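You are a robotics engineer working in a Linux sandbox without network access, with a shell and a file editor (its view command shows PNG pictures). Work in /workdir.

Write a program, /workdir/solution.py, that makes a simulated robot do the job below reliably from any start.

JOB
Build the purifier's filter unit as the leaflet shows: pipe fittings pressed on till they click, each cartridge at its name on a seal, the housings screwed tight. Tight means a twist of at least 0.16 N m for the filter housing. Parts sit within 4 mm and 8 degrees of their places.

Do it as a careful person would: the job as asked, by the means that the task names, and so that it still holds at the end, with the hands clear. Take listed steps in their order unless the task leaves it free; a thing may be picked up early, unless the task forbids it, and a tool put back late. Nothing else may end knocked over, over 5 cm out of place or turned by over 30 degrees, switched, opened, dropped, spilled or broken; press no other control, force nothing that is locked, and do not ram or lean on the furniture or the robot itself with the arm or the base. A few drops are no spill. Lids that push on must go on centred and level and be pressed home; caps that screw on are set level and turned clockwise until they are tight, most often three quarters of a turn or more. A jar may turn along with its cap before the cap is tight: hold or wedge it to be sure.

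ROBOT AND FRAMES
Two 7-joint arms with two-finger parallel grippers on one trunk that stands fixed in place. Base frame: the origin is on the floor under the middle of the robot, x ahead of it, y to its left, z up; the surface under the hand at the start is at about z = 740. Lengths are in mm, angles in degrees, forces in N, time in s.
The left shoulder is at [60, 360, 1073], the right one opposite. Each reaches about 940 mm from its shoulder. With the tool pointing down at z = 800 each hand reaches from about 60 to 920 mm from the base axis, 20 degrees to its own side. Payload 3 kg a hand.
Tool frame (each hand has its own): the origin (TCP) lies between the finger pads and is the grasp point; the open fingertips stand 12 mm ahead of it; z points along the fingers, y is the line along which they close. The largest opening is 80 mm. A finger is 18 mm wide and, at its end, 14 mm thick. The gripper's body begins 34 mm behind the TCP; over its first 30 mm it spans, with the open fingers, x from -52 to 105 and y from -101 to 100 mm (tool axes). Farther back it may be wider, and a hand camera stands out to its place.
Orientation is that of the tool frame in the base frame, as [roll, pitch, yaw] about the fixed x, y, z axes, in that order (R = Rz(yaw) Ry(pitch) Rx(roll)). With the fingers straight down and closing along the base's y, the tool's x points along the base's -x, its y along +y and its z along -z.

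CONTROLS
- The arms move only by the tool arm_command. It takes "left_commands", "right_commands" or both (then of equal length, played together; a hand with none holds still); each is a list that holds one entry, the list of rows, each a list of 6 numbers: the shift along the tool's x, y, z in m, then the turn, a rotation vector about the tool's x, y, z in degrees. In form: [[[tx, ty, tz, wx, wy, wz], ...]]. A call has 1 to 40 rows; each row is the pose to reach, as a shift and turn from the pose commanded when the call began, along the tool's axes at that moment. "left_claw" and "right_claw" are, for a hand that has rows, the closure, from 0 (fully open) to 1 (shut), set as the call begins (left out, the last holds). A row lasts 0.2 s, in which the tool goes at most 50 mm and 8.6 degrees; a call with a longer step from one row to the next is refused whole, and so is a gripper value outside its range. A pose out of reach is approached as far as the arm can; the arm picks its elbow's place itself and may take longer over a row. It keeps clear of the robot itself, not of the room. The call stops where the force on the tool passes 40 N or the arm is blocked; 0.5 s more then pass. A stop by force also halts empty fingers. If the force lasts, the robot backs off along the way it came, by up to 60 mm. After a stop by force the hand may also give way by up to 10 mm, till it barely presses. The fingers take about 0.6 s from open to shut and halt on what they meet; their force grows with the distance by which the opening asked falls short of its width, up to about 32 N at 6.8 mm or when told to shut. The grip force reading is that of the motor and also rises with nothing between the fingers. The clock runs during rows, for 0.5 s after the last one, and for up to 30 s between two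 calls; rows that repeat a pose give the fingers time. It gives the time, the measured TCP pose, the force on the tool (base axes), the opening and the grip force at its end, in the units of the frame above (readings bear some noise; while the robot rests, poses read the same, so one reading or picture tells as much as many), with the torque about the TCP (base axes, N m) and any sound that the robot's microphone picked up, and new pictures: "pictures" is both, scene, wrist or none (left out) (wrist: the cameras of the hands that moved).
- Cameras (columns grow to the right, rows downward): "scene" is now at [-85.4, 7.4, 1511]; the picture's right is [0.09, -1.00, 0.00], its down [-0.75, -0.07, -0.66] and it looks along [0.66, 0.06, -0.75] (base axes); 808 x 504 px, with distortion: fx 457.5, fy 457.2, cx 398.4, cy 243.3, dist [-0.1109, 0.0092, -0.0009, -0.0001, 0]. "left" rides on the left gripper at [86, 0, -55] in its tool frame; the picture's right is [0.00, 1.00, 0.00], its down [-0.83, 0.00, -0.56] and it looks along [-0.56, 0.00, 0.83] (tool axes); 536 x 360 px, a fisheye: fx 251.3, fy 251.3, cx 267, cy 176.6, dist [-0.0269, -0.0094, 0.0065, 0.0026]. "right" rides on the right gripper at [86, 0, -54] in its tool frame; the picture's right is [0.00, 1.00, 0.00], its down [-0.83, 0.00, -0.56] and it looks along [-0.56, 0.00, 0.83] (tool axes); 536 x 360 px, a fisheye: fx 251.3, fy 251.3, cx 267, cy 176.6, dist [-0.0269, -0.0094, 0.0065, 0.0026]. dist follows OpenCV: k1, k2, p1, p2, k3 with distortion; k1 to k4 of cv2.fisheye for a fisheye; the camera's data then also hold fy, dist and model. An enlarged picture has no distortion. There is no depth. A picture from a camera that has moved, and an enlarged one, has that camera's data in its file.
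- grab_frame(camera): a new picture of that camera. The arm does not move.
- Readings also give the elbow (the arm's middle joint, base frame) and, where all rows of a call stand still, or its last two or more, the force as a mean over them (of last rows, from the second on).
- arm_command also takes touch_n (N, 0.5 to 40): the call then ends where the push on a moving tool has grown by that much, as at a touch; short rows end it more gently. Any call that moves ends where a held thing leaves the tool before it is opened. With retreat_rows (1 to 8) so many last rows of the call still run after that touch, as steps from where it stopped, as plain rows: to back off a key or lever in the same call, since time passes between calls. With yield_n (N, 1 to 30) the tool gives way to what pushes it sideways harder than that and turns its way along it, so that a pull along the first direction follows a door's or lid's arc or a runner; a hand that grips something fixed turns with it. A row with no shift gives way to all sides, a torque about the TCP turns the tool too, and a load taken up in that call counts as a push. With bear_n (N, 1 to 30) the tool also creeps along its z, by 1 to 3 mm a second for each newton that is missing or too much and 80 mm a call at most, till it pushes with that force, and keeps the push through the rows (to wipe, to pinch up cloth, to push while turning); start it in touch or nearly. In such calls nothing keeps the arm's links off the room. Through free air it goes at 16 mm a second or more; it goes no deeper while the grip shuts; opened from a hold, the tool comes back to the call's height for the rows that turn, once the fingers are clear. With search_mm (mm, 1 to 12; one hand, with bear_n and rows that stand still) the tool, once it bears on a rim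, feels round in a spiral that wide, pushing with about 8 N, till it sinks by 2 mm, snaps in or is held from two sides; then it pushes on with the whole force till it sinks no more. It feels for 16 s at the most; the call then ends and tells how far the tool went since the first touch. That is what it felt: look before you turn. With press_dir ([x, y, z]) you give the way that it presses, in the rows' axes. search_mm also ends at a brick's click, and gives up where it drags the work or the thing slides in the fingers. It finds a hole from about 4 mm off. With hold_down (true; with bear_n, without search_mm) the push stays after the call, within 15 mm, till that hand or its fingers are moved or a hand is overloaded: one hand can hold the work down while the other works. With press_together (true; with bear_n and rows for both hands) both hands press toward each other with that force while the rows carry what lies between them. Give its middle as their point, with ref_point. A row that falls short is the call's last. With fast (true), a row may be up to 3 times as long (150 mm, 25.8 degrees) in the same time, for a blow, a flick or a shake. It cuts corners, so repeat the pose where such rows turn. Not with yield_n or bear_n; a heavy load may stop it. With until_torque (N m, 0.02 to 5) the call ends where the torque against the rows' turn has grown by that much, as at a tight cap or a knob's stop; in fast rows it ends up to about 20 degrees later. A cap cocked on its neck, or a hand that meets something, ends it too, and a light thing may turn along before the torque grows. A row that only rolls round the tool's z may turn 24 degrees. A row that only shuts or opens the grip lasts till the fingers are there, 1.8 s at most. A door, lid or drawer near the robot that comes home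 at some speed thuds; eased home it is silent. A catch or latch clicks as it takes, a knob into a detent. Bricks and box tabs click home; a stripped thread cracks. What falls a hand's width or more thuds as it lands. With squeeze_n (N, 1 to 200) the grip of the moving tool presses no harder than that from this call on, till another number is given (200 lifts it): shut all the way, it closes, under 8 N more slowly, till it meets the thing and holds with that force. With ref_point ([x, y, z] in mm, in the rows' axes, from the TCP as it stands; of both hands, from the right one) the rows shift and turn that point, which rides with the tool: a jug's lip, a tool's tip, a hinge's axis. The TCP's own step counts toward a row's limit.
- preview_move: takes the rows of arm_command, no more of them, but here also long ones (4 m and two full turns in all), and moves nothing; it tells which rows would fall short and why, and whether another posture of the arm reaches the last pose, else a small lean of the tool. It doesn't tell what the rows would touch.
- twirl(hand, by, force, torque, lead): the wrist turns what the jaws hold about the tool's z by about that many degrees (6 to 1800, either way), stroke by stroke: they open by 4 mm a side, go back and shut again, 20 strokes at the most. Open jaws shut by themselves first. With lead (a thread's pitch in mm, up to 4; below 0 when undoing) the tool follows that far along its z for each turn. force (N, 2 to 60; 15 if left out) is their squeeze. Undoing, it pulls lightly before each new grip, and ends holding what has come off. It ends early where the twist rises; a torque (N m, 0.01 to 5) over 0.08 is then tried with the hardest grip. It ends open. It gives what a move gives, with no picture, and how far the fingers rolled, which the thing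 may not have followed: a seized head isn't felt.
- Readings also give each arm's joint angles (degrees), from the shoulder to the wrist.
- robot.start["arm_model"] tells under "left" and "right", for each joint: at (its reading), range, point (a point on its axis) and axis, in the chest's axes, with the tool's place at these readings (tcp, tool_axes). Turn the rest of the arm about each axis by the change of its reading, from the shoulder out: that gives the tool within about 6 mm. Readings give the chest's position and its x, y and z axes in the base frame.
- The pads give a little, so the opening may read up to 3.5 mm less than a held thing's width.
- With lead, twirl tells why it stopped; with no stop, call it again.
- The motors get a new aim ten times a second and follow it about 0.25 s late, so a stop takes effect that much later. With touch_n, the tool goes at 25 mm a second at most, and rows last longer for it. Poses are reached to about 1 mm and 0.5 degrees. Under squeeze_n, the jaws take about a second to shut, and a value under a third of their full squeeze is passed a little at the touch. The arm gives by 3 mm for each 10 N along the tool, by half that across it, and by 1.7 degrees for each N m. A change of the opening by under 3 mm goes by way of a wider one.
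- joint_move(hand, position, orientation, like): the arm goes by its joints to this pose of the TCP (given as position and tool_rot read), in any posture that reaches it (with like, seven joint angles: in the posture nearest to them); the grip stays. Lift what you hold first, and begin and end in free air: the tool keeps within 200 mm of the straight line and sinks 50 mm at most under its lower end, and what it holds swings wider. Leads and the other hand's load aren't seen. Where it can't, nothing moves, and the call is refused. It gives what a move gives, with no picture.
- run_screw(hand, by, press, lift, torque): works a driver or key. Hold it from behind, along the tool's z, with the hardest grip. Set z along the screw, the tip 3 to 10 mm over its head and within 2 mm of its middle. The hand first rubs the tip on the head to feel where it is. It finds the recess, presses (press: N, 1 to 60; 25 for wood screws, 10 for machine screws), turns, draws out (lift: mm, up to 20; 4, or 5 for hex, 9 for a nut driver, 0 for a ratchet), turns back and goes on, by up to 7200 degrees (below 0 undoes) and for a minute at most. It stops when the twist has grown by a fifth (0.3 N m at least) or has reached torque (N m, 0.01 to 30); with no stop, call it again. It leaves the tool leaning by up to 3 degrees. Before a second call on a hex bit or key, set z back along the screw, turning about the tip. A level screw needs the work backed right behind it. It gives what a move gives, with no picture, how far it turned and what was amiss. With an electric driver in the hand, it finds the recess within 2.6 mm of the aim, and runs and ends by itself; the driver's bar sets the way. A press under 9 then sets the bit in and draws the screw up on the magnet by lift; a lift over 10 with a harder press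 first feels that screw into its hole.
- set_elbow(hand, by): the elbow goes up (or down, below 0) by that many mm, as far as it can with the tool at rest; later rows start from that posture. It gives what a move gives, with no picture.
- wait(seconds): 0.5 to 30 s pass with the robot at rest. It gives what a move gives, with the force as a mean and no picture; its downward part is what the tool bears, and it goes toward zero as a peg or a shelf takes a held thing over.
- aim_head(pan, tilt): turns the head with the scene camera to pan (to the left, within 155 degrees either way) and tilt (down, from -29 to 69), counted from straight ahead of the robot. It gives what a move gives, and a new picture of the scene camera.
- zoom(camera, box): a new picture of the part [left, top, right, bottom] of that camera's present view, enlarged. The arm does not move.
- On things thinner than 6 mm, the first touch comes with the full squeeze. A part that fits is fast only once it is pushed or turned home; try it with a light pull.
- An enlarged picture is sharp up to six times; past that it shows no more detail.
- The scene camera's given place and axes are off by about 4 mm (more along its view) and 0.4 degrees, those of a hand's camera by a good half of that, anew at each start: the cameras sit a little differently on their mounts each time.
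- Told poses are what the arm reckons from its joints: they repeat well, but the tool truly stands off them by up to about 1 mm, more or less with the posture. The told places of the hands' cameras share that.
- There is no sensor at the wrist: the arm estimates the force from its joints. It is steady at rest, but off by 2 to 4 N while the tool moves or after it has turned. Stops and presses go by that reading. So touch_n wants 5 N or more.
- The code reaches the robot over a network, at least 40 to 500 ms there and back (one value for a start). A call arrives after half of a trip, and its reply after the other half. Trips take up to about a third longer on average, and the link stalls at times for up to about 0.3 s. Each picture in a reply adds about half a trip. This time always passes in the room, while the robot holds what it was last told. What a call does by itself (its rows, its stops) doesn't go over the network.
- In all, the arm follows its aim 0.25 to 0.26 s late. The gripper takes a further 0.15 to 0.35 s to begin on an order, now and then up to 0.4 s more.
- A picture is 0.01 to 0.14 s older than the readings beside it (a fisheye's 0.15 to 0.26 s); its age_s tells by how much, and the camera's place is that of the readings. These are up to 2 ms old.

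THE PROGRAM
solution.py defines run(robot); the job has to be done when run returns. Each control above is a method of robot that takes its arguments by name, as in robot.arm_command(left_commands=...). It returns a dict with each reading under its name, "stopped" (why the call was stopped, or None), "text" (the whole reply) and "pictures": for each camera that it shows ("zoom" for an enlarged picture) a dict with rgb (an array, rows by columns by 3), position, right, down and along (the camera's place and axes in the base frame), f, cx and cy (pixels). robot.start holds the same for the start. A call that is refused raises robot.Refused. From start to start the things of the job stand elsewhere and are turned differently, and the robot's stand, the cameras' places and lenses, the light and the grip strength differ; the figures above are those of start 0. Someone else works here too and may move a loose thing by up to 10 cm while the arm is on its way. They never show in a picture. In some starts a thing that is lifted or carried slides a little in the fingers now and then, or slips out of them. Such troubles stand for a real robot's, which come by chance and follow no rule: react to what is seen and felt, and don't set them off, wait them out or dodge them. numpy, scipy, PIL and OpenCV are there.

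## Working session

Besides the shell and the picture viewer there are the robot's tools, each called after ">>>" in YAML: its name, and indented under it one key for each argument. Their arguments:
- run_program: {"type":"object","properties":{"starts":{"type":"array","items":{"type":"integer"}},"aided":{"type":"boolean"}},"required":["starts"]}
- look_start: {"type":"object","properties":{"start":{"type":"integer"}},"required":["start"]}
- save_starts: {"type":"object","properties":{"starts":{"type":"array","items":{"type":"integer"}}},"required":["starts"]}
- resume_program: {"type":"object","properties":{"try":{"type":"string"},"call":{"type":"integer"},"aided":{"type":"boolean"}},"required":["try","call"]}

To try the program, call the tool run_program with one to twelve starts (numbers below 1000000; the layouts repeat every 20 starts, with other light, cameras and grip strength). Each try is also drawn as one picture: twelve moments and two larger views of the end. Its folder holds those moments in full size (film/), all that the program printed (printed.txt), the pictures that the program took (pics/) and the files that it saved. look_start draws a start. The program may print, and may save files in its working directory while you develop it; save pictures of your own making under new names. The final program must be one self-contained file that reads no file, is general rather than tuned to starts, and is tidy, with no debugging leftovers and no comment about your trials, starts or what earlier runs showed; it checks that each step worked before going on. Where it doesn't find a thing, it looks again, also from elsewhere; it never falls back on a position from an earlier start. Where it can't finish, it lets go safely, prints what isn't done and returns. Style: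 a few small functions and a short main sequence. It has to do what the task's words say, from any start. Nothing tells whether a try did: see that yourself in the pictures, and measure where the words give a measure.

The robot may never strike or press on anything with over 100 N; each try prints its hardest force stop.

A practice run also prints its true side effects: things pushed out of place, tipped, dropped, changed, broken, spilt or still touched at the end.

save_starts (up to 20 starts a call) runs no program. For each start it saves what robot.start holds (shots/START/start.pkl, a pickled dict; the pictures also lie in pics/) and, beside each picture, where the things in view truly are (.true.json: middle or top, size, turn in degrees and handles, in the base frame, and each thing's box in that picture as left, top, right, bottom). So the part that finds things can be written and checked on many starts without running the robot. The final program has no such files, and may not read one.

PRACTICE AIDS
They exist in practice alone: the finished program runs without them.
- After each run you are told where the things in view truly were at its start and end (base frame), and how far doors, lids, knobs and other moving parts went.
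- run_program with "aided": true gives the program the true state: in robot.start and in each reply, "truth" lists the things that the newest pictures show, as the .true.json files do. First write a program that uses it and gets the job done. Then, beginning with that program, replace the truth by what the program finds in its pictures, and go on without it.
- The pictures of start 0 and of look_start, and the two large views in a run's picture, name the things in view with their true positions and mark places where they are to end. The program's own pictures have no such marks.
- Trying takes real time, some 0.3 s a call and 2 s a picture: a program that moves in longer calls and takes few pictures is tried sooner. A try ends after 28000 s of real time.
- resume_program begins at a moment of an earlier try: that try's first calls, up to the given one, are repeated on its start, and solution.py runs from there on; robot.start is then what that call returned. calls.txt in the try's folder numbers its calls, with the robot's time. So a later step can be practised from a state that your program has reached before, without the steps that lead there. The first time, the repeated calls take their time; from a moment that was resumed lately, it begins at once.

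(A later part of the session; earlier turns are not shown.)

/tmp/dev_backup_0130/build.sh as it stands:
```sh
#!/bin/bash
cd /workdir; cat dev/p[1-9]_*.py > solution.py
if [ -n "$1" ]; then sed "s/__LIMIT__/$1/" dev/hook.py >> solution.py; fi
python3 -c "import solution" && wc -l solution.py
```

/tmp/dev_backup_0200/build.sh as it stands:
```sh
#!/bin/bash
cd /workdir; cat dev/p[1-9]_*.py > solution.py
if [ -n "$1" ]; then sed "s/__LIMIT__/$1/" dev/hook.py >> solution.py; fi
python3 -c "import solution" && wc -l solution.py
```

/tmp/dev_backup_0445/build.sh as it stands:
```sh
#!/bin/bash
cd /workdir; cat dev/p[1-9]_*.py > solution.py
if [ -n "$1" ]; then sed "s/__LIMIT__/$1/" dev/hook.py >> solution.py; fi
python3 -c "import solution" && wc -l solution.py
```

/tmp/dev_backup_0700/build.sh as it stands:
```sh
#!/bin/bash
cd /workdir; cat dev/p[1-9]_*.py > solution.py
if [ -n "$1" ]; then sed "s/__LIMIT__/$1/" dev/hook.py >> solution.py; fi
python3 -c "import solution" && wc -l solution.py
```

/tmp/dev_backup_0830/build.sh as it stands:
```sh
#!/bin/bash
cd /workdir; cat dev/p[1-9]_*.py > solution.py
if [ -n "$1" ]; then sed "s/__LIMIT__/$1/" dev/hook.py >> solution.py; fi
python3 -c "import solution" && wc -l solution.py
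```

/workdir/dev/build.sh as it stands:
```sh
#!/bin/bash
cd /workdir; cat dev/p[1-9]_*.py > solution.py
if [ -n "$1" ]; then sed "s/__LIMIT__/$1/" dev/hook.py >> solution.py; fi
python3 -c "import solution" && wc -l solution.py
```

```bash
cd /workdir; cat /tmp/insp.py; for s in 808 810; do tail -n 3 runs/034_start$s/calls.txt; done; ls -d runs/02[2-9]* runs/030*; cat /tmp/solution_1410.py dev/hook_inspect.py > solution.py; python3 -c "import solution" && echo ok
```

```text
import sys,pickle,glob
sys.path.insert(0,'/workdir')
import numpy as np, cv2
from PIL import Image, ImageDraw
import solution as S
rows=[]
for d in sorted(glob.glob('runs/*/inspect.pkl')):
    tiles=[]
    for name,base,views in pickle.load(open(d,'rb')):
        kind=[k for k in S.KINDS if k.name==name][0]
        rgb,pose,f,c=views[1]; v=S.View(rgb.astype(np.float32)/255,pose,f,c)
        seat=base@kind.seats[0]
        p=seat
        for reach in (3,1.5): p,s=S.fit([(v,kind.shape)],p,[2,2,0.5,0,0,20],reach)
        rel=S.inverse(seat)@p
        # rectified on the spout's level, in the seat's frame
        g=np.arange(-20,20,0.125); X,Y=np.meshgrid(g+6,-g)
        pts=S.apply(seat,np.c_[X.ravel()+rel[0,3],Y.ravel()+rel[1,3],np.full(X.size,27)]).reshape(320,320,3)
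        im=(S.sample(v.rgb,v.project(pts))*255*1.3).clip(0,255).astype(np.uint8)
        im=Image.fromarray(im); dr=ImageDraw.Draw(im)
        for y in (-5.8,0,5.8): dr.line([(0,160-y*8),(320,160-y*8)],fill=(255,255,0),width=1)
        txt=f'{d[14:17]} {name} yaw {S.bearing(rel[:,0]):+.1f} s {s:.2f}'; dr.text((3,3),txt,fill=(0,255,0))
        print(txt,rel[:3,3].round(1),'eye',S.apply(S.inverse(seat),v.eye).round())
        tiles.append(im)
    rows.append(tiles)
M=Image.new('RGB',(1280,320*len(rows)))
for r,row in enumerate(rows):
    for c,t in enumerate(row): M.paste(t,(320*c,320*r))
M.save('/tmp/insp.png')
714 1177.7 s zoom
715 1183.2 s arm_command
716 1184.8 s arm_command
650 1173.2 s zoom
651 1179.0 s arm_command
652 1180.7 s arm_command
runs/022_start431
runs/023_start419
runs/024_start407
runs/025_start406
runs/026_start420
runs/027_start406
runs/028_start420
runs/029_start407
runs/030_start402
ok
```

>>> resume_program:
  try: "runs/034_start808"
  call: 716

```text
start 808: the program ran to its end; ended at 1224 s after 37 calls; force stops 0; side effects: none; picture: runs/035_start808/film.png
truly, at the start (base frame, mm): filter base middle [747.0, 71.0, 774.0], turned -84.0 degrees; rubber seal middle [601.0, 183.0, 745.0], turned 88.0 degrees; sediment cartridge middle [600.0, 47.0, 776.0], turned -26.0 degrees; rubber seal middle [523.0, -42.0, 745.0], turned 167.0 degrees; carbon cartridge middle [615.0, 360.0, 776.0], turned -36.0 degrees; rubber seal middle [419.0, 295.0, 745.0], turned 15.0 degrees; membrane cartridge middle [653.0, 283.0, 776.0], turned -69.0 degrees; rubber seal middle [476.0, -124.0, 745.0], turned -156.0 degrees; mineral cartridge middle [663.0, -266.0, 776.0], turned 20.0 degrees; filter housing middle [766.0,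 288.0, 800.0], turned -147.0 degrees; filter housing middle [777.0, -155.0, 800.0], turned -50.0 degrees; filter housing middle [929.0, 349.0, 800.0], turned 173.0 degrees; filter housing middle [806.0, -254.0, 800.0], turned -21.0 degrees; link pipe middle [497.0, 150.0, 757.0], turned 49.0 degrees; link pipe middle [516.0, 54.0, 757.0], turned 88.0 degrees; link pipe middle [566.0, -22.0, 757.0], turned -93.0 degrees
truly, at the end (base frame, mm): filter base middle [712.0, 69.0, 774.0], turned -81.0 degrees; sediment cartridge middle [718.0, 183.0, 826.0], turned -20.0 degrees; carbon cartridge middle [729.0, 110.0, 826.0], turned -26.0 degrees; membrane cartridge middle [742.0, 36.0, 826.0], turned 151.0 degrees; mineral cartridge middle [754.0, -36.0, 826.0], turned -1.0 degrees; filter housing middle [718.0, 183.0, 828.0], turned 12.0 degrees; filter housing middle [742.0, 37.0, 828.0], turned 109.0 degrees; filter housing middle [730.0, 110.0, 828.0], turned -43.0 degrees; filter housing middle [754.0, -36.0, 828.0], turned 169.0 degrees; link pipe middle [659.0, 136.0, 785.0], turned 100.0 degrees; link pipe middle [683.0, -10.0, 785.0], turned 100.0 degrees; link pipe middle [671.0, 63.0, 785.0], turned -81.0 degrees; inlet elbow middle [646.0, 192.0, 785.0], turned -80.0 degrees; outlet elbow middle [689.0, -68.0, 785.0], turned -83.0 degrees; flow limiter middle [677.0, 26.0, 794.0], turned -144.0 degrees; filter unit leaflet middle [965.0, 72.0, 873.0], turned -86.0 degrees
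True [713.89148682  68.96131707 739.63559114] -80.4366069985729
```

>>> resume_program:
  try: "runs/034_start810"
  call: 652

```text
start 810: the program ran to its end; ended at 1230 s after 38 calls; force stops 0; side effects: none; picture: runs/036_start810/film.png
truly, at the start (base frame, mm): filter base middle [715.0, 107.0, 774.0], turned -106.0 degrees; rubber seal middle [396.0, 212.0, 745.0], turned 26.0 degrees; sediment cartridge middle [548.0, -2.0, 776.0], turned -40.0 degrees; rubber seal middle [351.0, 121.0, 745.0], turned -172.0 degrees; carbon cartridge middle [598.0, 402.0, 776.0], turned 150.0 degrees; rubber seal middle [438.0, 436.0, 745.0], turned 100.0 degrees; membrane cartridge middle [532.0, 307.0, 776.0], turned 7.0 degrees; rubber seal middle [493.0, -99.0, 745.0], turned 34.0 degrees; mineral cartridge middle [556.0, -159.0, 776.0], turned 108.0 degrees; filter housing middle [690.0, 340.0, 800.0], turned -93.0 degrees; filter housing middle [674.0, -116.0, 800.0], turned 73.0 degrees; filter housing middle [856.0, 413.0, 800.0], turned 25.0 degrees; filter housing middle [798.0, -155.0, 800.0], turned -54.0 degrees; link pipe middle [534.0, 225.0, 757.0], turned 100.0 degrees; link pipe middle [500.0, 124.0, 757.0], turned -45.0 degrees; link pipe middle [483.0, 220.0, 757.0], turned 58.0 degrees
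truly, at the end (base frame, mm): filter base middle [715.0, 107.0, 774.0], turned -107.0 degrees; sediment cartridge middle [770.0, 206.0, 826.0], turned -26.0 degrees; carbon cartridge middle [748.0, 136.0, 826.0], turned 133.0 degrees; membrane cartridge middle [728.0, 65.0, 826.0], turned 5.0 degrees; mineral cartridge middle [706.0, -5.0, 826.0], turned 121.0 degrees; filter housing middle [770.0, 207.0, 828.0], turned 70.0 degrees; filter housing middle [749.0, 136.0, 828.0], turned -79.0 degrees; filter housing middle [727.0, 65.0, 828.0], turned 128.0 degrees; filter housing middle [706.0, -6.0, 828.0], turned 139.0 degrees; link pipe middle [654.0, 48.0, 785.0], turned 73.0 degrees; link pipe middle [696.0, 190.0, 785.0], turned -107.0 degrees; link pipe middle [675.0, 119.0, 785.0], turned -106.0 degrees; inlet elbow middle [709.0, 247.0, 785.0], turned -106.0 degrees; outlet elbow middle [634.0, -6.0, 785.0], turned -107.0 degrees; flow limiter middle [664.0, 84.0, 794.0], turned 148.0 degrees; dark post middle [405.0, 570.0, 809.0], turned -90.0 degrees
True [704.35144943 106.55591763 739.87935017] -107.35617341263705
```

```bash
cd /workdir; dev/build.sh; cmp solution.py /tmp/solution_1410.py && cmp solution.py runs/034_start800/solution.py && echo "identical to the tested file"; grep -c -E "pickle|development|open\(" solution.py; python3 -m pyflakes solution.py 2>&1 | head -5; tail -14 solution.py; grep -h "twist" runs/034_start*/printed.txt | awk '{print $7}' | sort -n | sed -n '1p;$p'; grep -H "setback" runs/034_start*/printed.txt | cut -c10-120
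```

```text
1896 solution.py
identical to the tested file
0
python3.13: No module named pyflakes
def run(robot):
    bench = Bench(robot)
    to_do = [(kind, seat) for kind in KINDS for seat in kind.seats]
    try:
        persist(bench, fetch_base)
        while to_do:
            part = persist(bench, install, *to_do[0])
            if part.kind is HOUSING:
                persist(bench, screw_tight, part)
            print('fitted:', to_do.pop(0)[0].name)
    except Setback as setback:
        print(f'stopped ({setback}); not fitted:', ', '.join(kind.name for kind, _ in to_do))
    finally:
        withdraw(bench)
0.22
0.94
start800/printed.txt:setback: the base is not where it was
start801/printed.txt:setback: the orange elbow is not where it was
start803/printed.txt:setback: the seal is not where it was
start803/printed.txt:setback: stopped in row 14 (left hand): the held thing left the tool; the commanded pose i
start807/printed.txt:setback: the orange elbow is not where it was
start808/printed.txt:setback: things stand otherwise than planned
start808/printed.txt:setback: things stand otherwise than planned
start808/printed.txt:setback: things stand otherwise than planned
start814/printed.txt:setback: the seal is not where it was
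start819/printed.txt:setback: things stand otherwise than planned
start819/printed.txt:setback: the fingers missed the part
start819/printed.txt:setback: things stand otherwise than planned
```

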